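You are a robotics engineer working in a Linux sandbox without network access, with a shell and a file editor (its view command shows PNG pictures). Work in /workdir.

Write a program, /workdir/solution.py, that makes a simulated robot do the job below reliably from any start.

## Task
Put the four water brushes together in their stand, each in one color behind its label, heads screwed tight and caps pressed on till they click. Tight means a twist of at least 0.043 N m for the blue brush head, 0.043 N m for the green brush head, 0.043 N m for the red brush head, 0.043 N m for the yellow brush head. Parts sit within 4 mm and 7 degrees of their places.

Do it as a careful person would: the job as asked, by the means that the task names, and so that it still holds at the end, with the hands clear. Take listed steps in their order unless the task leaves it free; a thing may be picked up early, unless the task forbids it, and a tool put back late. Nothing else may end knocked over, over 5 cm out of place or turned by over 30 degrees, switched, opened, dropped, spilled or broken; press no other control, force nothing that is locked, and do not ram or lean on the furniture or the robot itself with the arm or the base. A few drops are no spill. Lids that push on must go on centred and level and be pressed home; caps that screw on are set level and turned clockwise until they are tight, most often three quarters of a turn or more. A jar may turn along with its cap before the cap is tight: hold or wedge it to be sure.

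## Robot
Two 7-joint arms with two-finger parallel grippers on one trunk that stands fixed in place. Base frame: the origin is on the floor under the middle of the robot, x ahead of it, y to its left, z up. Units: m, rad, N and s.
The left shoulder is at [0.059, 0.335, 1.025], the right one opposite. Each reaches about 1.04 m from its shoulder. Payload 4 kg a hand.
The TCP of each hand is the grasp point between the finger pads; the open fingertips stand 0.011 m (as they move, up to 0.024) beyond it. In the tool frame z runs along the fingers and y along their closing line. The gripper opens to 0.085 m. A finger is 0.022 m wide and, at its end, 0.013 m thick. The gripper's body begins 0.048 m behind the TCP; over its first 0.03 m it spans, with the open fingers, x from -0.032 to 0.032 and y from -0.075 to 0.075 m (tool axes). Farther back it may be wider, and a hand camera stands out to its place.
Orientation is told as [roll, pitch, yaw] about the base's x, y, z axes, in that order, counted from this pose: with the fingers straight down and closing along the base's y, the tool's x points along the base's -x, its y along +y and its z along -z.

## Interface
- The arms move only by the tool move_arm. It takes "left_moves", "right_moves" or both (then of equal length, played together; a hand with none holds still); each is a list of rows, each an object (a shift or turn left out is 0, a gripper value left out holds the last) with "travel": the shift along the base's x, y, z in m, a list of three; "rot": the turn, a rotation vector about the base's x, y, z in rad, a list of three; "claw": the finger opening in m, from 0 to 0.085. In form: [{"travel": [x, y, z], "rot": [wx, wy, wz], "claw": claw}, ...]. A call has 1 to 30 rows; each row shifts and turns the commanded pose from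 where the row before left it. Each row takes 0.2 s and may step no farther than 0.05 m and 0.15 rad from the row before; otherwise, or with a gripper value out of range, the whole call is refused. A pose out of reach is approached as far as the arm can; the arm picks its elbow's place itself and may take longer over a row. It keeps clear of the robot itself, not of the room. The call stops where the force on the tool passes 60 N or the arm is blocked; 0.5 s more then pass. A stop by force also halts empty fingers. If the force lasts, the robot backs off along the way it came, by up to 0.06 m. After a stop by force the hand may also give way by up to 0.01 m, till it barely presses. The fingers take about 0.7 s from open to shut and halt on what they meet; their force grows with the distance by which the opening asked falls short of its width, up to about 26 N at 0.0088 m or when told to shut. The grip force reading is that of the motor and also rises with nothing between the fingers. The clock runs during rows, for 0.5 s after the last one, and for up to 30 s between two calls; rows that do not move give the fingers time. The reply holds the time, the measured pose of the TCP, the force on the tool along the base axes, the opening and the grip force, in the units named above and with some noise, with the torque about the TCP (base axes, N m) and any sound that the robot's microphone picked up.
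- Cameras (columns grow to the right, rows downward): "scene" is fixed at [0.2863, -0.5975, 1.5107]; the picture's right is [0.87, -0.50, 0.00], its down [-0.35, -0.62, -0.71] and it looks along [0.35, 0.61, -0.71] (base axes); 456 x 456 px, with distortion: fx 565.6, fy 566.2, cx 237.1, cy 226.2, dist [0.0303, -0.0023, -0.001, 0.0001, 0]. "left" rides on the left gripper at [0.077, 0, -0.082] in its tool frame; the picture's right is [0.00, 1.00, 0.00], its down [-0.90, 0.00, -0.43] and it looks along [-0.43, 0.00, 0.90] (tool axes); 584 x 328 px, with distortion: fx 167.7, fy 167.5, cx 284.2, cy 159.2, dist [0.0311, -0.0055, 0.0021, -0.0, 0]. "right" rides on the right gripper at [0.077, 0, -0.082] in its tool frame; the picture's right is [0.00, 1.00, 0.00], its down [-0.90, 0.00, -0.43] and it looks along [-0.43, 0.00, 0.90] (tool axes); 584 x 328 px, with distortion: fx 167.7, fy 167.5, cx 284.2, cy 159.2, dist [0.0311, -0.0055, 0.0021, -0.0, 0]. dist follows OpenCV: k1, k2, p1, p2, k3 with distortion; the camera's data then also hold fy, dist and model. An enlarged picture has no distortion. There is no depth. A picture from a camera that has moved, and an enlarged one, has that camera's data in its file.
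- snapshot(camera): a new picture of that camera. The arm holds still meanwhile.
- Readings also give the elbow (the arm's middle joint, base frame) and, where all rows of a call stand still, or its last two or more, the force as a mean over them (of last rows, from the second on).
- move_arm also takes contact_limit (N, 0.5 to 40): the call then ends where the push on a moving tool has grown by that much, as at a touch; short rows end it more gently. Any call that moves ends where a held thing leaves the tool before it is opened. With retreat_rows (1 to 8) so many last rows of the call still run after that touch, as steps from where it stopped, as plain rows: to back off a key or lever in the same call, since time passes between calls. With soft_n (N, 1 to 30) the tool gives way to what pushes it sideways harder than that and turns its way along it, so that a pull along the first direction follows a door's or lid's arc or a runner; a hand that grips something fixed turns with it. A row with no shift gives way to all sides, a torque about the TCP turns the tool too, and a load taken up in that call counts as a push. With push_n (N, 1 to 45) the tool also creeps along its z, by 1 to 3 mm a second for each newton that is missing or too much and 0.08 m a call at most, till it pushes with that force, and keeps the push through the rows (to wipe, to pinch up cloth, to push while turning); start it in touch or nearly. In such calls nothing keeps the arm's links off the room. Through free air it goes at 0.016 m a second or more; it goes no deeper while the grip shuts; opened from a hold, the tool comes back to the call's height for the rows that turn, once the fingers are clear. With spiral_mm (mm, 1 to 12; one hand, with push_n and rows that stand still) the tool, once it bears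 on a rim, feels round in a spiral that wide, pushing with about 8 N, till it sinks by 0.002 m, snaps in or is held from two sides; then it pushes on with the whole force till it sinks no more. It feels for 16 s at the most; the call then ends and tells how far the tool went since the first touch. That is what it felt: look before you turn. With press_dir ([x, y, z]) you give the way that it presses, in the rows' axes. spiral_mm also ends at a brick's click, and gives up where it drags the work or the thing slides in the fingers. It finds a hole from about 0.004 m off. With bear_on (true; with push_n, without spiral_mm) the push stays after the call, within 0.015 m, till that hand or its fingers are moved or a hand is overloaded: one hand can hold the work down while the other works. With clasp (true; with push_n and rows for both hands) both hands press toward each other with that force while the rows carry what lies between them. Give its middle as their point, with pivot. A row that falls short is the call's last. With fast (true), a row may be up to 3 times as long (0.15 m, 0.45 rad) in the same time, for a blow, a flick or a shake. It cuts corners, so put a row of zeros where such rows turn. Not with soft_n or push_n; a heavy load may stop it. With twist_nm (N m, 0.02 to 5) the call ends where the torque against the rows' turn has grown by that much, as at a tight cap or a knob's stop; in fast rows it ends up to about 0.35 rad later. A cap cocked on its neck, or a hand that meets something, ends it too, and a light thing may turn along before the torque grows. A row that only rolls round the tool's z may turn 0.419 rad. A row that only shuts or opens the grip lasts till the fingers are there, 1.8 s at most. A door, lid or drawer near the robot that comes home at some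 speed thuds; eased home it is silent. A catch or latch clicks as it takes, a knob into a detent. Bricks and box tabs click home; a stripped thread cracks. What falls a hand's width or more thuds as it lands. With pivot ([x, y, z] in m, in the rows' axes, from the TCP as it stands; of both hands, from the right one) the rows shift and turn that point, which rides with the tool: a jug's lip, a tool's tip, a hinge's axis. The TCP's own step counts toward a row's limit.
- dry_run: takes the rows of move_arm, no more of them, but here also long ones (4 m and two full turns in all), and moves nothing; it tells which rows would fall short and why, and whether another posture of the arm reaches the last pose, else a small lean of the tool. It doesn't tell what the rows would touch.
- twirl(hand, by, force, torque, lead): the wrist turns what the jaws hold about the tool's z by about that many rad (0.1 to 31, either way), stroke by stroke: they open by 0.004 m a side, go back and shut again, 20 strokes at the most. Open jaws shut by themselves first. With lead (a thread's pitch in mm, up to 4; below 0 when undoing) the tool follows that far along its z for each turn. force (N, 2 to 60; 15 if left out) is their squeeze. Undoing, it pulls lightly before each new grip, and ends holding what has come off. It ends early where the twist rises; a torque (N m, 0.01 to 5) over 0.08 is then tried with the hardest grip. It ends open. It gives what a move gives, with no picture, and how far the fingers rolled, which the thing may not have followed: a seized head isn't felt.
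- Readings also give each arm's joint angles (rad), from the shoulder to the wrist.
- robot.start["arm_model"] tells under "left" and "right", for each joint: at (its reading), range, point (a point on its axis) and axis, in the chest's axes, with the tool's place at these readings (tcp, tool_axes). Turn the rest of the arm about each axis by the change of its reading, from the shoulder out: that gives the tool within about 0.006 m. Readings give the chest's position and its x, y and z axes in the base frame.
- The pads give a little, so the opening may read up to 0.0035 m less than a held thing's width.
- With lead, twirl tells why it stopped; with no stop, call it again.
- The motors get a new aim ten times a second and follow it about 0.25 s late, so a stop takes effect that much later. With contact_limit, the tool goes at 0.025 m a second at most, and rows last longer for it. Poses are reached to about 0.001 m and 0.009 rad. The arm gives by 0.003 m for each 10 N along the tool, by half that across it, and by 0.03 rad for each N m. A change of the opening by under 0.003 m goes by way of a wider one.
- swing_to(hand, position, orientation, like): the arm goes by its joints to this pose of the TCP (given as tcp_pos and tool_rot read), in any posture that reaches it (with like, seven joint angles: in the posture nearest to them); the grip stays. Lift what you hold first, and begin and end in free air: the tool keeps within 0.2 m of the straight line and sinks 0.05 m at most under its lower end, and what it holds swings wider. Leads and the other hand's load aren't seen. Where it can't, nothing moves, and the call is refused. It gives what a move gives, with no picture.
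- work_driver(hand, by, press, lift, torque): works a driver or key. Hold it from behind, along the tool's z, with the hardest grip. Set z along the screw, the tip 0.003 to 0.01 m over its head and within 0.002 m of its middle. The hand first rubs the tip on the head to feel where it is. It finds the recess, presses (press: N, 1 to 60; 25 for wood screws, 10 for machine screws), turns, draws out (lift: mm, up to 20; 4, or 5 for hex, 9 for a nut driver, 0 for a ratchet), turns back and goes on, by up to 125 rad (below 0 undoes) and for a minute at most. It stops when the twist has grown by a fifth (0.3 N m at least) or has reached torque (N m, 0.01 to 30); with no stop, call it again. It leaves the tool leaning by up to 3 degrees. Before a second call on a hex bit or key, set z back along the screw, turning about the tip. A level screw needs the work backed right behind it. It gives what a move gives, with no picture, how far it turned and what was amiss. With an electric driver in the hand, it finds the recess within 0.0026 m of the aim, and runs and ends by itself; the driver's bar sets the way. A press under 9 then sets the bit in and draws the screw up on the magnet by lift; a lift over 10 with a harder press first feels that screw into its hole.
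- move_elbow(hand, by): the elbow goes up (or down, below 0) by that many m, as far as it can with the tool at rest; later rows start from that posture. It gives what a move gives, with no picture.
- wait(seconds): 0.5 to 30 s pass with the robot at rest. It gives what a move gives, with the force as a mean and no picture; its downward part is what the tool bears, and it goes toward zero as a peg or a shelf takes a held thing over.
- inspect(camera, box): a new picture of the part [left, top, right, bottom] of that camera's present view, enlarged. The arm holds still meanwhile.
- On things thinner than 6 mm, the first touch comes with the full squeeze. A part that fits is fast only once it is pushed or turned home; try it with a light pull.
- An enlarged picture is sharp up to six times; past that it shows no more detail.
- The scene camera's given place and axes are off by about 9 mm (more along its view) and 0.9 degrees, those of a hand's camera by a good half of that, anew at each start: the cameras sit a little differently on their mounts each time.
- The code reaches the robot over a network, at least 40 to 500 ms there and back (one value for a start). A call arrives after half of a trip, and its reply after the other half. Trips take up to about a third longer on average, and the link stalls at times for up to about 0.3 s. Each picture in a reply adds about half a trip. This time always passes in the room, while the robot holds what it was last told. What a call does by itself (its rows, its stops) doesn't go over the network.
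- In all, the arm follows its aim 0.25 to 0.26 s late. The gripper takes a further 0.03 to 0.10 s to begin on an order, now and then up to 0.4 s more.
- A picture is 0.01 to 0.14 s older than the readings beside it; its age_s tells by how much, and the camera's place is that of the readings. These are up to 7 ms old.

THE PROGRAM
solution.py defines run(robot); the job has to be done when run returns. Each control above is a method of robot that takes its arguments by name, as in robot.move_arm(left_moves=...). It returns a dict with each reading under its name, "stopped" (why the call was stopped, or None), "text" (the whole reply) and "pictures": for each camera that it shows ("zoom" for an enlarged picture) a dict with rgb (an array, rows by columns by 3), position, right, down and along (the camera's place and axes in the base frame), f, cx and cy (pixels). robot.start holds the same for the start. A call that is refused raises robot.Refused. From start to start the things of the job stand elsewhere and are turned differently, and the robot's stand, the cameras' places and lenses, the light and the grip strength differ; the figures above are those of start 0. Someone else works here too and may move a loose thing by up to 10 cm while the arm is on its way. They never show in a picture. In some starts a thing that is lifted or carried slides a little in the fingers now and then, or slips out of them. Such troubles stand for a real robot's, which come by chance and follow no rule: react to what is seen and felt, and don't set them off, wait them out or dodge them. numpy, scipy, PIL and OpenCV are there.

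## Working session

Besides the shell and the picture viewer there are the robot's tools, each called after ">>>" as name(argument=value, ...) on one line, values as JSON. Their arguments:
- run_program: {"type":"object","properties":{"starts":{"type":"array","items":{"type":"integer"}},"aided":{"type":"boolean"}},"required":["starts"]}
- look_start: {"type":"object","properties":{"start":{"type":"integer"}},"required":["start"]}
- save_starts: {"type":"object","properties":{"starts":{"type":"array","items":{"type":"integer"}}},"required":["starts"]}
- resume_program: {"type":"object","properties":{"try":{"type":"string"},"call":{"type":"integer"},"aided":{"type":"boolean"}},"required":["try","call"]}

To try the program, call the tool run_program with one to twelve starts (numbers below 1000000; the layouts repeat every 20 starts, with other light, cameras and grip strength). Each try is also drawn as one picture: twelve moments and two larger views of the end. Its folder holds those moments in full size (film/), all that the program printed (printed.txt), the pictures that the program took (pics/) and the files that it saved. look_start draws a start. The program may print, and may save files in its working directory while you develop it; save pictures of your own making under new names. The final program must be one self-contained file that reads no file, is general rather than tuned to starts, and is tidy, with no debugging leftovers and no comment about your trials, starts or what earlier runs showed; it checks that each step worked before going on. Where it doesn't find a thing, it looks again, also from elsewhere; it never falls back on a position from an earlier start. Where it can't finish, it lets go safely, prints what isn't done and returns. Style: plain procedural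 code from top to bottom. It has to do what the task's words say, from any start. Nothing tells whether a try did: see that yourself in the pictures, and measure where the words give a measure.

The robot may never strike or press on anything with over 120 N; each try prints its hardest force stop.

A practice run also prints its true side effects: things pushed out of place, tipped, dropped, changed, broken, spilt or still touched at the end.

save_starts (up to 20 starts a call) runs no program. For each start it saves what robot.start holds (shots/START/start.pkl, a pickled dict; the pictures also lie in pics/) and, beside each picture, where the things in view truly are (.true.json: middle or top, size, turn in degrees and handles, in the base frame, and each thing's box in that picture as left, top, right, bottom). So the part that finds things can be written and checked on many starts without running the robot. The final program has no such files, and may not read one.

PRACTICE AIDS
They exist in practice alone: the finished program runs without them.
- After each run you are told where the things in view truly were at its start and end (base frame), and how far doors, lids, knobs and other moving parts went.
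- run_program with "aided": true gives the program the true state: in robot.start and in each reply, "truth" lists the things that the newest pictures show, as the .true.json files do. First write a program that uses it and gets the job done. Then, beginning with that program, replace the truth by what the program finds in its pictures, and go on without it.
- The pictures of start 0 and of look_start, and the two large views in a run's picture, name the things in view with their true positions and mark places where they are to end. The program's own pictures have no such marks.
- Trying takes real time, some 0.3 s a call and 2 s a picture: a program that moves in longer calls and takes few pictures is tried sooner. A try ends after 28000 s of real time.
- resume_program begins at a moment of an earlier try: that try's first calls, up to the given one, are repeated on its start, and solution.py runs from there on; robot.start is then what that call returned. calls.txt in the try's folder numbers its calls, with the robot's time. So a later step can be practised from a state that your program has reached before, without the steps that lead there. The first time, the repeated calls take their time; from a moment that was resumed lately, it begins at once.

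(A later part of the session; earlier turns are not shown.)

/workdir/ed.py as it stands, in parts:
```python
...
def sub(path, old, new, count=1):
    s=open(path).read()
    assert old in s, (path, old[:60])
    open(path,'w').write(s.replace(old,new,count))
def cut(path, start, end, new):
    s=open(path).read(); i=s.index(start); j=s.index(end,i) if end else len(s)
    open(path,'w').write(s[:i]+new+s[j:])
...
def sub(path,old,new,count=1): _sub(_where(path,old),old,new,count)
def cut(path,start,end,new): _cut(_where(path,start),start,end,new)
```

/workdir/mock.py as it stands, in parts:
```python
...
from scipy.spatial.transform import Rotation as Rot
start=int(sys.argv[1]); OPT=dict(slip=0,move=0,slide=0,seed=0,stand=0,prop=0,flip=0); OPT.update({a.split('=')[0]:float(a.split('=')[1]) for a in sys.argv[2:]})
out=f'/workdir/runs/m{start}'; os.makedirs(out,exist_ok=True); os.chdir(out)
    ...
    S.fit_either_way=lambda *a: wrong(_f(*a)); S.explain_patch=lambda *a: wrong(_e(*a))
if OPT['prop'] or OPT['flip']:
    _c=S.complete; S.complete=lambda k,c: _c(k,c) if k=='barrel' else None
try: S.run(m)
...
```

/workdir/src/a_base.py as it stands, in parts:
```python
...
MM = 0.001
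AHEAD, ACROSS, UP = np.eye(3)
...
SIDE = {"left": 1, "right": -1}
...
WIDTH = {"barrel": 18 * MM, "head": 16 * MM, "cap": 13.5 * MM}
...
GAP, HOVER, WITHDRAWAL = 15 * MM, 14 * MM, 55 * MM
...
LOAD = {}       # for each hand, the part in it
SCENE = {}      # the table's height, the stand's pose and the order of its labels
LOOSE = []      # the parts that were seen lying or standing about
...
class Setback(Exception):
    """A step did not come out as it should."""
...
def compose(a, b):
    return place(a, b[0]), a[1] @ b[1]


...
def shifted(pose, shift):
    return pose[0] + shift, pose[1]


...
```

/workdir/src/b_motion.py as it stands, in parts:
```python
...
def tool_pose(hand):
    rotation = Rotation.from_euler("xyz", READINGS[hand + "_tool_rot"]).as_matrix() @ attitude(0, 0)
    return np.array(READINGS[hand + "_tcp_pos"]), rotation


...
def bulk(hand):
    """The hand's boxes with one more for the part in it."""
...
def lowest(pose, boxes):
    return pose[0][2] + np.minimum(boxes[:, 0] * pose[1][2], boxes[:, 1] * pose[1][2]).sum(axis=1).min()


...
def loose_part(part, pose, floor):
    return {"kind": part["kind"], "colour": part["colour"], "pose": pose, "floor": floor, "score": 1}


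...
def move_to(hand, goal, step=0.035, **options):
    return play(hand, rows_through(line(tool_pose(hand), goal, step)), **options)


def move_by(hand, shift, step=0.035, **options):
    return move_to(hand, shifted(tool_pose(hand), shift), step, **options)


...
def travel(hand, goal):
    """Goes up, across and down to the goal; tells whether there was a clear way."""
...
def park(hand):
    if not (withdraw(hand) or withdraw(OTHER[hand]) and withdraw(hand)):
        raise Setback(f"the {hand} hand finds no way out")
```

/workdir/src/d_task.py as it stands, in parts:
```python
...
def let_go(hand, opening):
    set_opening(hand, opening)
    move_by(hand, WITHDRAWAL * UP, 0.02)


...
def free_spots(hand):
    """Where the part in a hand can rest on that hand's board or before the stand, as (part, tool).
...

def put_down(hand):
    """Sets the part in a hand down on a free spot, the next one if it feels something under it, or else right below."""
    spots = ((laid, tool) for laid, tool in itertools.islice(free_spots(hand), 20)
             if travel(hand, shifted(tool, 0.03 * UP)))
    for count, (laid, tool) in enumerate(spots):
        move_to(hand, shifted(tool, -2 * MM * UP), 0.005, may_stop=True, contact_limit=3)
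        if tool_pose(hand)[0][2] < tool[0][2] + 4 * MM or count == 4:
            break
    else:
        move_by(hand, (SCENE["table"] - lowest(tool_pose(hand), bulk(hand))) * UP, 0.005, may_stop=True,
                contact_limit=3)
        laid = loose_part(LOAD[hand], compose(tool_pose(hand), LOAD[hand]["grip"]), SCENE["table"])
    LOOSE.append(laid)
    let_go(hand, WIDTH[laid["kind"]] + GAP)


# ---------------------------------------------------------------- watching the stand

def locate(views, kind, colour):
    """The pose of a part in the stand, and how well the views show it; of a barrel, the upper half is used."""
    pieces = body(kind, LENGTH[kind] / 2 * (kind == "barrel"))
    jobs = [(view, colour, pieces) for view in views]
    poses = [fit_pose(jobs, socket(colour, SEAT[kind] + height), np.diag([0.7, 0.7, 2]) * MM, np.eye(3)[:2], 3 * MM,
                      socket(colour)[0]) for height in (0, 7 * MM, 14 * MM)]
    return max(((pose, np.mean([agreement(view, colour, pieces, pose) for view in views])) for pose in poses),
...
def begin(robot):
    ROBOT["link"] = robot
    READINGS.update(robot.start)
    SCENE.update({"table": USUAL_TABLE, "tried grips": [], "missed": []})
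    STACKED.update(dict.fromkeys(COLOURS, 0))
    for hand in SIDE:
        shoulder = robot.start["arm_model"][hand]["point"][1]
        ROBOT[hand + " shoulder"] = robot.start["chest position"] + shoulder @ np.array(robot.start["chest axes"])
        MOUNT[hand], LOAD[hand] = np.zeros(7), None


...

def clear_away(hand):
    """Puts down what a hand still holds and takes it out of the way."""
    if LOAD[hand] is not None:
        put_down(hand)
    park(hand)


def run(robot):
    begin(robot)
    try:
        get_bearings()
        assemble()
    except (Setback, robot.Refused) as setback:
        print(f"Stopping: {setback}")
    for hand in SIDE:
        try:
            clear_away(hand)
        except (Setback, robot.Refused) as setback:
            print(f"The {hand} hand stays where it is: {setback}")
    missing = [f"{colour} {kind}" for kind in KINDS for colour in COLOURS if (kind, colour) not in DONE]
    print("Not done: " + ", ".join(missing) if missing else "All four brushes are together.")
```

>>> resume_program(try="030_start209", call=396)

```text
start 209: the program ran to its end; ended at 1392 s after 161 calls; force stops 0; side effects: none; picture: runs/034_start209/film.png
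truly, at the start (base frame, m): water brush stand middle [0.534, 0.044, 0.781], turned -76.0 degrees; blue brush barrel middle [0.54, 0.297, 0.782], turned -5.0 degrees; green brush barrel middle [0.433, 0.306, 0.782], turned -5.0 degrees; red brush barrel middle [0.604, 0.401, 0.782], turned -5.0 degrees; yellow brush barrel middle [0.497, 0.411, 0.782], turned -5.0 degrees; blue brush head middle [0.478, -0.22, 0.792], turned -90.0 degrees; blue brush cap middle [0.568, -0.34, 0.789], turned -90.0 degrees; green brush head middle [0.478, -0.34, 0.793], turned -90.0 degrees; green brush cap middle [0.568, -0.22, 0.789], turned -90.0 degrees; red brush head middle [0.461, -0.173, 0.795], turned 56.0 degrees; red brush cap middle [0.568, -0.28, 0.789], turned -90.0 degrees; yellow brush head middle [0.478, -0.28, 0.794], turned -90.0 degrees; yellow brush cap middle [0.572, -0.174, 0.789], turned 6.0 degrees; brush barrel board middle [0.518, 0.348, 0.768], turned -95.0 degrees; brush head board middle [0.528, -0.25, 0.771], turned -90.0 degrees; water brush leaflet middle [0.772, 0.05, 0.895], turned -90.0 degrees
truly, at the end (base frame, m): water brush stand middle [0.535, 0.044, 0.781], turned -76.0 degrees; blue brush barrel middle [0.521, 0.133, 0.817], turned 104.0 degrees; green brush barrel middle [0.536, 0.075, 0.817], turned 104.0 degrees; red brush barrel middle [0.55, 0.016, 0.817], turned 104.0 degrees; yellow brush barrel middle [0.565, -0.042, 0.817], turned 104.0 degrees; blue brush head middle [0.521, 0.133, 0.878], turned 85.0 degrees; blue brush cap middle [0.567, -0.34, 0.789], turned -90.0 degrees; green brush head middle [0.492, -0.362, 0.776], turned -149.0 degrees; green brush cap middle [0.567, -0.219, 0.789], turned -90.0 degrees; red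 brush head middle [0.458, -0.171, 0.795], turned 61.0 degrees; red brush cap middle [0.567, -0.279, 0.789], turned -90.0 degrees; yellow brush head middle [0.477, -0.279, 0.794], turned -90.0 degrees; yellow brush cap middle [0.571, -0.174, 0.789], turned 6.0 degrees; brush head board middle [0.527, -0.249, 0.771], turned -90.0 degrees; brush barrel board middle [0.518, 0.348, 0.768], turned -95.0 degrees; watercolour set lid middle [0.784, -0.325, 0.779], turned to -0.0 degrees (shut 0.0, open 184.0)
truly, parts that move: watercolour set lid turns from 0 (shut) to 184 (open) degrees: -0 at the start, -0 to -0 on the way, -0 at the end
right tcp [ 0.539 -0.072  0.972] yaw -60 now [ 21.  18.  -0. 127.  40. -18.  57.] planned [  23.   18.    0.  126. -142.   17. -122.] t 932.2
      [True] 19 s [ 10.  24.   1.  94.  -1.  62. 111.]
flipped right tcp [ 0.451 -0.202  0.874] yaw -158 now [ 54.  27.  62. 136.  93. -40. -84.] planned [  9.  18.   0. 134. -81.  13.  89.] t 969.0
      [False, True] 20 s [ 10.  24.   0.  94.  -0.  62. 111.]
flipped right tcp [ 0.463 -0.152  0.925] yaw 11 now [  9.  14.  -2. 135.  81. -19.  87.] planned [  12.   14.    0.  135. -100.   19.  -93.] t 998.2
      [False, True] 32 s [ 10.  24.   1.  95.  -1.  62. 111.]
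flipped right tcp [ 0.693 -0.252  0.988] yaw 75 now [-29.  33. -45. 111. -46. -15. -43.] planned [   3.   26.    0.  112. -138.   13.   37.] t 1051.2
      [True] 17 s [  9.  24.  -0.  94.  -0.  62. 111.]
flipped right tcp [ 0.646 -0.37   0.95 ] yaw 64 now [ -0.  24.  -0. 120. -32. -15. -76.] planned [  1.  24.   0. 120. 146.  15. 105.] t 1081.7
      [True] 29 s [  9.  24.  -1.  95.   1.  62. 110.]
flipped right tcp [ 0.611 -0.149  0.975] yaw -134 now [-17.  30. -49. 122. -48. -29.  99.] planned [  20.   21.    0.  123.  174.   17. -134.] t 1131.7
      [False, True] 30 s [  9.  24.   0.  95.   0.  61. 111.]
flipped right tcp [ 0.59  -0.123  1.018] yaw -180 now [ 11.  16.  -4. 125.  32. -21. -67.] planned [  16.   16.    0.  125. -147.   21.  111.] t 1175.9
      [False, True] 24 s [ 11.  24.   3.  95.  -1.  61. 112.]
flipped right tcp [ 0.517 -0.038  0.977] yaw -30 now [ 67.  27.  62. 126.  74. -47.  36.] planned [  22.   18.    0.  124. -116.   22. -128.] t 1210.7
      [False, True] 30 s [ 10.  24.   1.  94.  -1.  62. 111.]
flipped right tcp [ 0.468 -0.377  0.876] yaw -161 now [  -5.   18.   -6.  131. -125.  -13.  150.] planned [  1.  18.   0. 131.  50.  12. -27.] t 1251.8
      [False, True] 20 s [ 10.  24.   1.  95.  -0.  61. 111.]
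flipped right tcp [ 0.612 -0.382  0.988] yaw -199 now [-48.  27. -57. 124. -60. -28.  48.] planned [ -4.  16.   0. 125. 171.  12. 168.] t 1295.9
      [False, True] 27 s [ 10.  24.   0.  95.  -0.  61. 111.]
flipped right tcp [ 0.494 -0.172  0.908] yaw -124 now [ 10.  17.  -0. 129.  95. -15. -49.] planned [ 11.  18.   0. 129. -85.  15. 130.] t 1335.9
      [False, True] 18 s [  9.  24.  -0.  94.   0.  62. 111.]
flipped right tcp [ 0.473 -0.439  0.863] yaw -247 now [-43.  31. -50. 129. -97. -36.  40.] planned [  -6.   21.    0.  130.   62.   13. -123.] t 1366.7
      [False, True] 25 s [ 10.  24.   1.  95.  -0.  61. 111.]
```

```bash
cd /workdir && cat > e.py <<'EOF'
from ed import *
cut(d,'def put_down(hand):','# ---------------------------------------------------------------- watching the stand','''def put_down(hand):
    """Sets the part in a hand down on a free spot, or the next if it feels something; tells whether there was one."""
    spots = ((laid, tool) for laid, tool in itertools.islice(free_spots(hand), 20)
             if travel(hand, shifted(tool, 0.03 * UP)))
    for count, (laid, tool) in enumerate(spots):
        move_to(hand, shifted(tool, -2 * MM * UP), 0.005, may_stop=True, contact_limit=3)
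        if tool_pose(hand)[0][2] < tool[0][2] + 4 * MM or count == 4:
            LOOSE.append(laid)
            let_go(hand, WIDTH[laid["kind"]] + GAP)
            return True
    return False


def empty(hand):
    """Puts down what a hand still holds, if need be right where it is."""
    part = LOAD[hand]
    if part is not None and not put_down(hand):
        drop = lowest(tool_pose(hand), bulk(hand)) - SCENE["table"]
        move_by(hand, -drop * UP, 0.005, may_stop=True, contact_limit=3)
        LOOSE.append(loose_part(part, compose(tool_pose(hand), part["grip"]), SCENE["table"]))
        let_go(hand, WIDTH[part["kind"]] + GAP)


''')
sub(d,'''            put_down(hand)
            raise Setback("it was laid down for a better grip")
''','''            raise Setback("it was laid down for a better grip" if put_down(hand) else "it finds no place to rest")
''')
sub(d,'''    for hand in SIDE:
        if LOAD[hand] is not None:
            put_down(hand)
''','''    for hand in SIDE:
        empty(hand)
''')
cut(d,'def clear_away(hand):','def run(robot):','')
sub(d,'''            clear_away(hand)
''','''            empty(hand)
            park(hand)
''')
sub(mock,"seed=0,stand=0,","seed=0,stuck=0,stand=0,")
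sub(mock,"if OPT['prop'] or OPT['flip']:\n","""if OPT['stuck']:
    _t=S.travel; S.travel=lambda h,g: False if S.LOAD[h] and S.LOAD[h]['colour']=='green' and S.LOAD[h]['kind']=='head' else _t(h,g)
if OPT['prop'] or OPT['flip']:
""")
EOF
python e.py && ./build.sh d_task.py dev.py && awk 'length>120{print FILENAME": "FNR}' src/[abcd]_*.py; export OMP_NUM_THREADS=1 OPENBLAS_NUM_THREADS=1; (timeout 560 python mock.py 9 stuck=1 > v/m9.txt 2>&1 & timeout 560 python mock.py 4 slip=0.15 move=0.2 slide=0.2 seed=2 > v/m4.txt 2>&1; wait); for s in 9 4; do sed 's/^\[ *[0-9.]*\] //' v/m$s.txt | uniq -c | tail -n 24 | cut -c1-160; done
```

```text
      3 green head: the right hand finds no way to the stand
      7 green head: it finds no place to rest
      3 green head: the right hand finds no way to the stand
      7 green head: it finds no place to rest
      1 Not done: green head, green cap
      1 MOCK 9 home 10 sim 1203 s cpu 205 s calls 685 pics 120
      1   moved 137 barrel green
      1   slid 376
      1   moved 431 head green
      1   slid 454
      1   dropped 595 head green [ 0.658 -0.062  0.768]
      1 green head: it left the fingers
      1   slid 655
      1 green head: it was laid down for a better grip
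      1 COLLISION 691 ('right', 'head', 'red') -3.4
      1 COLLISION 693 ('right', 'head', 'green') -8.4
      1 green head: the fingers did not get hold of it
      1   slid 732
      1 green head: it was laid down for a better grip
      1 green head: it needs another grip to be turned
      1   slid 1408
      1 All four brushes are together.
      1 MOCK 4 home 12 sim 1470 s cpu 83 s calls 825 pics 131
```

```bash
cd /workdir && ls && cat build.sh && wc -l src/*.py
```

```text
__pycache__
build.sh
cal.py
cal2.py
e.py
ed.py
final_023.py
final_027.py
hue.py
land.py
lg.sh
mk.sh
mock.py
mont.py
off.py
pics
plan_test.py
refit_test.py
rp.py
runs
shots
slips.py
solution.py
src
src_014
src_015
src_018
src_019
src_020pre
src_022
src_023pre
src_026
src_027
start0
stats.py
surv_test.py
sw.py
t.py
t2.py
t3.py
t4.py
t5.py
t6.py
t7.py
tl.sh
v
watch2.py
watch_test.py
xlib.py
#!/bin/bash
# usage: build.sh tail.py... ; builds solution.py from the sources
cd /workdir/src; cat a_base.py b_motion.py c_vision.py "$@" > ../solution.py; python -m py_compile ../solution.py
  173 src/a_base.py
  323 src/b_motion.py
  376 src/c_vision.py
  747 src/d_task.py
   86 src/dev.py
   27 src/z_collect.py
   22 src/z_elbow.py
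   61 src/z_stuck.py
   54 src/z_swing.py
   18 src/z_test.py
 1887 total
```

```bash
cd /workdir && ./build.sh d_task.py && cp -r src src_035 && cp solution.py final_035.py && wc -l solution.py && sed -n 1,500p solution.py
```

```text
1619 solution.py
"""Puts four water brushes together in their stand: all barrels, then all heads, then all caps.

One hand carries a part while the other hand's camera watches from the side. Things are found by
fitting the outlines of their shapes to their colour in the pictures. A pose is a pair
(position, rotation matrix) in the base frame; angles are in degrees.
"""
import itertools

import cv2
import numpy as np
from scipy.ndimage import uniform_filter1d
from scipy.spatial.transform import Rotation

MM = 0.001
AHEAD, ACROSS, UP = np.eye(3)
CORNERS = np.vstack([np.eye(3), -np.eye(3)])
KINDS = ("barrel", "head", "cap")
OTHER = {"left": "right", "right": "left"}
SIDE = {"left": 1, "right": -1}

# Hue, hue tolerance and least saturation of each colour.
COLOURS = {"blue": (212, 24, 0.28), "green": (120, 31, 0.31), "red": (4, 12, 0.45), "yellow": (51, 13, 0.54)}

# A part is a stack of convex pieces (coloured or not, rings); a ring is (height, half width,
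# half depth, corner radius) in mm. A part's origin is the middle of its bottom end.
SHAPES = {
    "barrel": [(True, [(0, 8, 5.5, 3.7), (1.2, 9, 6.5, 4.7), (77, 9, 6.5, 4.7), (82, 7.3, 5.3, 4)]),
               (True, [(82, 3.8, 3.8, 3.8), (87.2, 3.8, 3.8, 3.8), (90, 3, 3, 3)])],
    "head": [(True, [(0, 6.9, 6.9, 6.9), (1.2, 7.9, 7.9, 7.9), (21.5, 7.9, 7.9, 7.9), (22.5, 6.9, 6.9, 6.9)]),
             (False, [(22.5, 4.3, 4.3, 4.3), (30, 4.3, 4.3, 4.3), (38.7, 1.8, 1.8, 1.8)])],
    "cap": [(True, [(0, 6.75, 6.75, 6.75), (4.5, 6.75, 6.75, 6.75)]),
            (False, [(4.5, 6.75, 6.75, 6.75), (8.8, 6.75, 6.75, 6.75)]),
            (True, [(8.8, 6.75, 6.75, 6.75), (40.5, 6.75, 6.75, 6.75), (42, 5.5, 5.5, 5.5)])],
}

# Measures of the parts: the shaft is what can be gripped, the free end what the fingers leave clear below.
LENGTH = {"barrel": 90 * MM, "head": 54 * MM, "cap": 42 * MM}
SHAFT = {"barrel": 82 * MM, "head": 22.5 * MM, "cap": 42 * MM}
WIDTH = {"barrel": 18 * MM, "head": 16 * MM, "cap": 13.5 * MM}
THICKNESS = {"barrel": 13 * MM, "head": 16 * MM, "cap": 13.5 * MM}
COLOUR_MIDDLE = {"barrel": 43 * MM, "head": 11 * MM, "cap": 25 * MM}
FREE_END = {"barrel": 38 * MM, "head": 7.5 * MM, "cap": 17 * MM}

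# Heights over the floor of a hole at which a part first meets its place and at which it is home,
# and how far it has to sink from the first to be caught there.
MOUTH = {"barrel": 30.1 * MM, "head": 90 * MM, "cap": 136 * MM}
SEAT = {"barrel": 0.0, "head": 82 * MM, "cap": 104 * MM}
CAUGHT = {"barrel": 6 * MM, "head": 1.1 * MM, "cap": 20 * MM}

# The torque of a tight head (N m), the torque for each degree that a grip gives, and the angle by
# which a barrel can turn either way in its hole.
TIGHT, SPRING, PLAY = 0.043, 0.038, 5.5

# How much wider than a part the fingers open, how high over its place a part is looked at, how far
# the open hand rises to get clear of a part, and the tilts of the tool against a part's axis.
GAP, HOVER, WITHDRAWAL = 15 * MM, 14 * MM, 55 * MM
TILTS = [0] + [sign * tilt for tilt in (8, 15, 22, 30, 38, 47, 55, 65, 75, 88, 105) for sign in (1, -1)]

# The cost from which on a grip does not serve to mount a part.
MAKESHIFT = 12

# The table's height is taken to be the usual one until the stand on it has been measured.
USUAL_TABLE = 0.76

# The stand's frame has its origin in the middle of its top, x along the row and y toward the holes.
STAND_HEIGHT = 42.1 * MM
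STAND_HALF = np.array([125, 50]) * MM
SLOTS = np.array([-90, -30, 30, 90]) * MM
LABEL = (24 * MM, 6.5 * MM, 2 * MM)
LABEL_Y, HOLE_Y = -26.7 * MM, 7 * MM
BOARD, RESTS = 8 * MM, 16 * MM

# The arm's lengths and the ranges that it is used in; the middle of the pads and the camera in the tool frame.
UPPER_ARM, FOREARM, HAND_LENGTH = 0.4208, 0.3143, 0.3095
FARTHEST_ASIDE = 0.64
JOINT_LOW = np.array([-110, 8, 22, -165, 10, -163])
JOINT_HIGH = np.array([110, 110, 141, 165, 112, 163])
JOINT_SIGNS = {"left": np.array([-1, 1, -1, 1, -1, 1, -1]), "right": np.ones(7)}
PADS = np.array([0.0, 0.0, 0.015])
CAMERA_PLACE = np.array([0.077, 0.0, -0.082])
CAMERA_AXES = np.array([[0, 1, 0], [-0.9026, 0, -0.4305], [-0.4305, 0, 0.9026]]).T

ROBOT = {}      # the link to the robot and the places of its shoulders
READINGS = {}   # the newest readings
MOUNT = {}      # for each hand, how its camera differs from what is told of it
LOAD = {}       # for each hand, the part in it
SCENE = {}      # the table's height, the stand's pose and the order of its labels
LOOSE = []      # the parts that were seen lying or standing about
STACKED = {}    # for each colour, how many parts are in the stand
DONE = set()    # the (kind, colour) that were checked to be home


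class Setback(Exception):
    """A step did not come out as it should."""


# ---------------------------------------------------------------- geometry

def turn(axis, degrees):
    return Rotation.from_rotvec(np.radians(degrees) * np.asarray(axis, float)).as_matrix()


def rotvec(rotation):
    return Rotation.from_matrix(rotation).as_rotvec()


def unit(vector):
    return vector / np.linalg.norm(vector)


def arccos(cosine):
    return np.degrees(np.arccos(np.clip(cosine, -1, 1)))


def azimuth(vector):
    return np.degrees(np.arctan2(vector[1], vector[0]))


def direction(bearing, elevation=0.0):
    a, e = np.radians([bearing, elevation])
    return np.array([np.cos(e) * np.cos(a), np.cos(e) * np.sin(a), np.sin(e)])


def wrap(degrees, period=360):
    return (degrees + period / 2) % period - period / 2


def attitude(yaw, tilt):
    """Tool rotation with level jaws; at yaw 0 a positive tilt points the fingers forward."""
    across, fingers = direction(yaw + 90), direction(yaw, tilt - 90)
    return np.column_stack([direction(yaw + 180, -tilt), across, fingers])


def yaw_of(rotation):
    return azimuth(rotation[:, 1]) - 90


def place(pose, points):
    return pose[0] + np.asarray(points) @ pose[1].T


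def compose(a, b):
    return place(a, b[0]), a[1] @ b[1]


def inverse(pose):
    return -pose[0] @ pose[1], pose[1].T


def shifted(pose, shift):
    return pose[0] + shift, pose[1]


def ring(height, half_width, half_depth, corner):
    angles = np.radians(np.arange(6, 360, 12))
    rays = np.column_stack([np.cos(angles), np.sin(angles)])
    outline = np.sign(rays) * [half_width - corner, half_depth - corner] + corner * rays
    return np.column_stack([outline, np.full(len(rays), height)])


def body(kind, above=0.0):
    """The pieces of a part, from this height on."""
    return [(coloured, np.maximum(MM * np.vstack([ring(*r) for r in rings]), [-1, -1, above]))
            for coloured, rings in SHAPES[kind]]


def label_body(colour):
    return [(True, ring(0, *LABEL) + [SCENE["slots"][colour], LABEL_Y, 0])]


def socket(colour, height=0.0):
    """The upright pose at this height over the floor of a colour's hole."""
    return compose(SCENE["stand"], (np.array([SCENE["slots"][colour], HOLE_Y, height - MOUTH["barrel"]]), np.eye(3)))


# ---------------------------------------------------------------- the hands and the room they need

def tool_pose(hand):
    rotation = Rotation.from_euler("xyz", READINGS[hand + "_tool_rot"]).as_matrix() @ attitude(0, 0)
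    return np.array(READINGS[hand + "_tcp_pos"]), rotation


def wrist_of(pose):
    return place(pose, -HAND_LENGTH * UP)


def hand_boxes(opening):
    """Boxes (lower corner, upper corner) in the tool frame that enclose the hand; the pads come first."""
    half, tip = opening / 2, 0.0237 - 0.0127 * (max(opening, 0) / 0.085) ** 2.3
    finger = np.array([[[-0.011, half, tip - 0.0375], [0.011, half + 0.0075, tip]],
                       [[-0.011, half + 0.005, tip - 0.045], [0.011, half + 0.014, tip - 0.006]],
                       [[-0.0195, half, -0.06], [0.0195, half + 0.034, tip - 0.042]]])
    mirrored = finger.copy()
    mirrored[:, :, 1] = -finger[:, ::-1, 1]
    rest = [[[-0.032, -0.06, -0.078], [0.032, 0.06, -0.048]],
            [[-0.04, -0.06, -0.15], [0.04, 0.06, -0.078]],
            [[0.058, -0.02, -0.12], [0.108, 0.02, -0.068]],
            [[-0.047, -0.048, -0.22], [0.085, 0.048, -0.15]],
            [[-0.047, -0.047, -0.35], [0.047, 0.047, -0.22]]]
    return np.concatenate([np.stack([finger, mirrored], axis=1).reshape(6, 2, 3), rest])


def bulk(hand):
    """The hand's boxes with one more for the part in it."""
    boxes, part = hand_boxes(READINGS[hand + "_width"]), LOAD[hand]
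    if part is None:
        return boxes
    ends = place(part["grip"], [0 * UP, LENGTH[part["kind"]] * UP])
    return np.concatenate([boxes, [[ends.min(axis=0) - 0.007, ends.max(axis=0) + 0.007]]])


def lowest(pose, boxes):
    return pose[0][2] + np.minimum(boxes[:, 0] * pose[1][2], boxes[:, 1] * pose[1][2]).sum(axis=1).min()


def balls_at(points, radius):
    return np.column_stack([points, np.full(len(points), radius)])


def part_balls(kind, pose):
    heights = np.arange(0.006, LENGTH[kind] - 0.002, 0.006)
    radii = np.where((kind == "head") & (heights > 0.025), 0.004, WIDTH[kind] / 2)
    return np.column_stack([place(pose, np.outer(heights, UP)), radii])


def forearm_balls(hand, pose):
    swivel, lean = posture(hand, pose)[:2]
    elbow = ROBOT[hand + " shoulder"] + UPPER_ARM * direction(swivel, 90 - lean)
    return balls_at(np.linspace(elbow, wrist_of(pose), 8), 0.052)


def arm_balls(hand, pose):
    """Balls (x, y, z, radius) that fill a forearm and its hand with narrowly opened fingers."""
    side = [[0, 0.02, 0.006, 0.019], [0, 0.03, -0.036, 0.03], [0, 0.022, -0.08, 0.046], [0, 0.022, -0.125, 0.048]]
    balls = np.vstack([side, np.multiply(side, [1, -1, 1, 1]), [0.083, 0, -0.094, 0.035], [0.045, 0, -0.185, 0.055],
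                       [[0, 0, z, 0.055] for z in np.arange(-0.16, -0.36, -0.04)]])
    return np.vstack([np.column_stack([place(pose, balls[:, :3]), balls[:, 3]]), forearm_balls(hand, pose)])


def other_arm(hand):
    return arm_balls(OTHER[hand], tool_pose(OTHER[hand]))


def leaflet_at(foot):
    """Balls that fill the leaflet, which stands at this point of the table and leans away."""
    sheet = [(0.03 + 0.6 * z, y, z) for y in np.linspace(-0.2, 0.2, 15) for z in np.linspace(0, 0.26, 10)]
    return balls_at(np.add([*foot[:2], SCENE["table"]], sheet), 0.03)


def obstacles(skip=None):
    """Balls that fill the stand, the leaflet, the brushes and the loose parts, but for one colour or part."""
    balls = [np.zeros((1, 4))]
    if "stand" in SCENE:
        top = [(x, y, -0.008) for x in np.linspace(-0.119, 0.119, 21) for y in np.linspace(-0.044, 0.044, 8)]
        balls += [balls_at(place(SCENE["stand"], top), 0.008), SCENE["leaflet"]]
        balls += [part_balls(kind, socket(colour, SEAT[kind]))
                  for colour in COLOURS if colour != skip for kind in KINDS[:STACKED[colour]]]
    balls += [part_balls(part["kind"], part["pose"]) for part in LOOSE if part is not skip]
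    return np.vstack(balls)


def clearance(pose, boxes, balls):
    local = place(inverse(pose), balls[:, :3])[:, None]
    beyond = np.maximum(boxes[:, 0] - local, local - boxes[:, 1])
    distance = np.linalg.norm(np.maximum(beyond, 0), axis=2) + np.minimum(beyond.max(axis=2), 0)
    return (distance.min(axis=1) - balls[:, 3]).min()


def arm_clearance(hand, pose, boxes, balls):
    forearm = forearm_balls(hand, pose)[:, None]
    gaps = np.linalg.norm(forearm[..., :3] - balls[:, :3], axis=2) - forearm[..., 3] - balls[:, 3]
    return min(clearance(pose, boxes, balls), gaps.min())


def posture(hand, pose):
    """The angles of the joints 1, 2 and 4 to 7 that reach a pose with the elbow at its highest."""
    wrist = wrist_of(pose) - ROBOT[hand + " shoulder"]
    span = np.linalg.norm(wrist)
    lean = arccos(wrist[2] / span) - arccos((span ** 2 + UPPER_ARM ** 2 - FOREARM ** 2) / (2 * span * UPPER_ARM))
    bend = arccos((span ** 2 - UPPER_ARM ** 2 - FOREARM ** 2) / (2 * UPPER_ARM * FOREARM))
    local = attitude(azimuth(wrist), 180 - lean - bend).T @ pose[1]
    return np.array([azimuth(wrist), lean, bend,
                     -azimuth(local[:, 2]), arccos(local[2, 2]), azimuth(local[2])])


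def pose_at(hand, joints, third=0):
    """The tool's pose in a posture; the third joint takes the elbow away from its highest place."""
    swivel, lean, bend, roll, pitch, spin = joints
    upper_arm, wrist = Rotation.from_euler("ZYZ", [[swivel, lean, -third], [-roll, pitch, 180 - spin]],
                                           degrees=True).as_matrix()
    forearm = upper_arm @ turn(ACROSS, bend)
    arm = UPPER_ARM * upper_arm + FOREARM * forearm + HAND_LENGTH * forearm @ wrist
    return ROBOT[hand + " shoulder"] + arm[:, 2], forearm @ wrist


def joint_angles(hand, joints):
    """A posture as the seven readings of that arm, in degrees."""
    return np.insert(joints, 2, 0) * JOINT_SIGNS[hand]


def in_reach(hand, *poses, spare=0):
    """Whether the arm reaches these poses one after the other and keeps away from the sides of the room."""
    postures = np.array([posture(hand, pose) for pose in poses])
    return (((postures > JOINT_LOW + spare) & (postures < JOINT_HIGH - spare)).all()
            and (abs(np.diff(postures, axis=0)) < 90).all()
            and all(max(abs(pose[0][1]), abs(wrist_of(pose)[1])) < FARTHEST_ASIDE for pose in poses))


# ---------------------------------------------------------------- moving

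def loose_part(part, pose, floor):
    return {"kind": part["kind"], "colour": part["colour"], "pose": pose, "floor": floor, "score": 1}


def call(control, **arguments):
    """Runs a control of the robot; a part that leaves the fingers is a setback."""
    reply = getattr(ROBOT["link"], control)(**arguments)
    READINGS.update(reply)
    for hand, part in LOAD.items():
        if part is not None and READINGS[hand + "_width"] < 6 * MM:
            set_opening(hand, WIDTH[part["kind"]] + GAP)
            below = np.append(place(tool_pose(hand), PADS)[:2], SCENE["table"])
            LOOSE.append(loose_part(part, (below + COLOUR_MIDDLE[part["kind"]] * ACROSS, turn(AHEAD, 90)), below[2]))
            raise Setback("it left the fingers")
    return reply


def play(hand, rows, may_stop=False, **options):
    for first in range(0, len(rows), 30):
        reply = call("move_arm", **{hand + "_moves": rows[first:first + 30]}, **options)
        if reply["stopped"] and not may_stop:
            raise Setback(reply["stopped"])
        if reply["stopped"]:
            break
    return reply


def rows_through(poses):
    return [{"travel": (b[0] - a[0]).tolist(), "rot": rotvec(b[1] @ a[1].T).tolist()}
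            for a, b in zip(poses, poses[1:])]


def line(start, goal, step):
    shift, spin = goal[0] - start[0], rotvec(goal[1] @ start[1].T)
    count = int(max(np.linalg.norm(shift) / step, np.linalg.norm(spin) / 0.14)) + 1
    return [(start[0] + s * shift, Rotation.from_rotvec(s * spin).as_matrix() @ start[1])
            for s in np.linspace(0, 1, count + 1)]


def move_to(hand, goal, step=0.035, **options):
    return play(hand, rows_through(line(tool_pose(hand), goal, step)), **options)


def move_by(hand, shift, step=0.035, **options):
    return move_to(hand, shifted(tool_pose(hand), shift), step, **options)


def set_opening(hand, opening):
    LOAD[hand] = None
    play(hand, [{"claw": opening}], may_stop=True)


def settle(hand, goal, tolerance):
    """Creeps up on a pose; the arm overshoots small corrections, so each takes out only a share."""
    for _ in range(5):
        now = tool_pose(hand)
        miss, spin = goal[0] - now[0], rotvec(goal[1] @ now[1].T)
        weighted = np.linalg.norm(miss * [1, 1, 0.4])
        askew = np.linalg.norm(spin) > 0.012
        if weighted < tolerance and not askew:
            return
        share = 0.75 if weighted > 1.5 * MM else 0.5
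        move_to(hand, (now[0] + share * miss, Rotation.from_rotvec(0.6 * askew * spin).as_matrix() @ now[1]))


def swing(hand, pose, angles):
    """Goes by the joints to a pose, in the posture nearest to seven angles; tells whether there was a way."""
    orientation = Rotation.from_matrix(pose[1] @ attitude(0, 0).T).as_euler("xyz")
    try:
        reply = call("swing_to", hand=hand, position=pose[0].tolist(), orientation=orientation.tolist(),
                     like=np.radians(angles).tolist())
    except ROBOT["link"].Refused:
        return False
    if reply["stopped"]:
        raise Setback(reply["stopped"])
    return True


def swing_between(hand, start, goal, splits=2):
    """Goes from one posture to the next, in halves if need be; tells whether there was a way."""
    if swing(hand, pose_at(hand, goal), joint_angles(hand, goal)):
        return True
    middle = (start + goal) / 2
    return splits > 0 and all(swing_between(hand, *half, splits - 1) for half in ((start, middle), (middle, goal)))


def raise_elbow(hand):
    """Brings the arm into the posture that ways are planned for, in steps so small that the tool stays put."""
    pose, now = tool_pose(hand), np.degrees(READINGS[hand + "_joint angles"])
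    steps = np.linspace(now, joint_angles(hand, posture(hand, pose)), int(abs(now[2]) / 14 + 1.5))
    return now[5] > 0 and all(swing(hand, pose, angles) for angles in steps[1:])


def raised(hand, pose, floor, boxes):
    """The pose lifted until all of the hand is over the floor, and drawn into reach."""
    lifted = shifted(pose, max(0, floor - lowest(pose, boxes)) * UP)
    outward = direction(posture(hand, pose)[0])
    choices = (shifted(lifted, step * outward) for step in sorted(np.arange(-15, 16) / 100, key=abs))
    return next((choice for choice in choices if in_reach(hand, choice)), lifted)


def postures_between(first, last, strides):
    return np.linspace(first, last, int(max(abs(last - first) / strides)) + 2)


def crossings(hand, start, goal, floor, boxes):
    """Ways between two poses as lists of postures; a part is carried in a straight line if the arm can do so."""
    strides = np.array([45, 45, 45, 70, 70, 140]) * (1 if LOAD[hand] is None else 0.6)
    stages = postures_between(posture(hand, start), posture(hand, goal), strides)
    if LOAD[hand] is not None:
        straight = [raised(hand, (point, pose_at(hand, joints)[1]), floor, boxes)
                    for point, joints in zip(np.linspace(start[0], goal[0], len(stages)), stages)]
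        if in_reach(hand, *straight):
            yield [posture(hand, pose) for pose in straight]
    yield stages


def is_clear(hand, start, poses, balls):
    """Whether the hand stays over the table and off the balls in these poses; near the start less room will do."""
    boxes = bulk(hand)
    return all(lowest(pose, boxes) > SCENE["table"] + 0.068 and arm_clearance(hand, pose, boxes, balls)
               > min(0.014, 0.004 + np.linalg.norm(pose[0] - start[0]) / 5) for pose in poses)


def route(hand, goal, least):
    """The postures of the lowest clear crossing from above the tool to above the goal, or None."""
    start, boxes = tool_pose(hand), bulk(hand)
    balls = np.vstack([obstacles(), other_arm(hand)])
    for floor in SCENE["table"] + np.arange(least, 0.3, 0.015):
        up, down = raised(hand, start, floor, boxes), raised(hand, goal, floor, boxes)
        legs = [[arm_clearance(hand, pose, boxes, balls) for pose in line(end, over, 0.01)]
                for end, over in ((start, up), (goal, down))]
        if not in_reach(hand, goal, down) or any(min(leg) < min(leg[0], 0.01) - 0.004 for leg in legs):
            continue
        for stages in crossings(hand, up, down, floor, boxes):
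            poses = (pose_at(hand, joints) for first, last in zip(stages, stages[1:])
                     for joints in postures_between(first, last, [1, 1, 1, 2, 2, 5]))
            if is_clear(hand, up, poses, balls):
                return stages
    return None


def unwind(hand):
    """Brings an arm whose wrist has turned over back into the planned posture, rising as far as that takes."""
    start, now = tool_pose(hand), np.degrees(READINGS[hand + "_joint angles"])
    balls = np.vstack([obstacles(), other_arm(hand)])
    for floor in SCENE["table"] + np.arange(0.15, 0.4, 0.04):
        steps = np.linspace(now, joint_angles(hand, posture(hand, raised(hand, start, floor, bulk(hand)))), 25)
        poses = [pose_at(hand, np.delete(joints, 2), joints[2]) for joints in steps * JOINT_SIGNS[hand]]
        if is_clear(hand, start, poses[1:], balls):
            for pose, angles in zip(poses[6::6], steps[6::6]):
                if not swing(hand, pose, angles):
                    break
            return


def travel(hand, goal):
    """Goes up, across and down to the goal; tells whether there was a clear way."""
    usual = joint_angles(hand, posture(hand, tool_pose(hand)))
    twisted = abs(np.degrees(READINGS[hand + "_joint angles"]) - usual)[4:].max() > 90
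    stages = route(hand, goal, 0.25 if twisted else 0.075)
    if stages is None:
        return False
    up, down = pose_at(hand, stages[0]), pose_at(hand, stages[-1])
    if np.linalg.norm(up[0] - tool_pose(hand)[0]) > 3 * MM:
        move_to(hand, up)
    if not raise_elbow(hand):
        unwind(hand)
        return False
    if not all(swing_between(hand, *leg) for leg in zip(stages, stages[1:])):
        return False
    if np.linalg.norm(down[0] - goal[0]) > 2 * MM:
        play(hand, rows_through(line(down, goal, 0.02)), contact_limit=6)
    return True


def withdraw(hand):
    """Takes a hand out to its side, with a part in it over the table; tells whether there was a way."""
    position = np.array([SCENE["stand"][0][0] if LOAD[hand] else 0.46, 0.38 * SIDE[hand], SCENE["table"] + 0.22])
    rotations = [tool_pose(hand)[1]] * bool(LOAD[hand]) + [attitude(yaw * SIDE[hand], 0) for yaw in (120, 40, 200)]
    return any(travel(hand, (position, rotation)) for rotation in rotations)


def park(hand):
    if not (withdraw(hand) or withdraw(OTHER[hand]) and withdraw(hand)):
        raise Setback(f"the {hand} hand finds no way out")


# ---------------------------------------------------------------- pictures
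```

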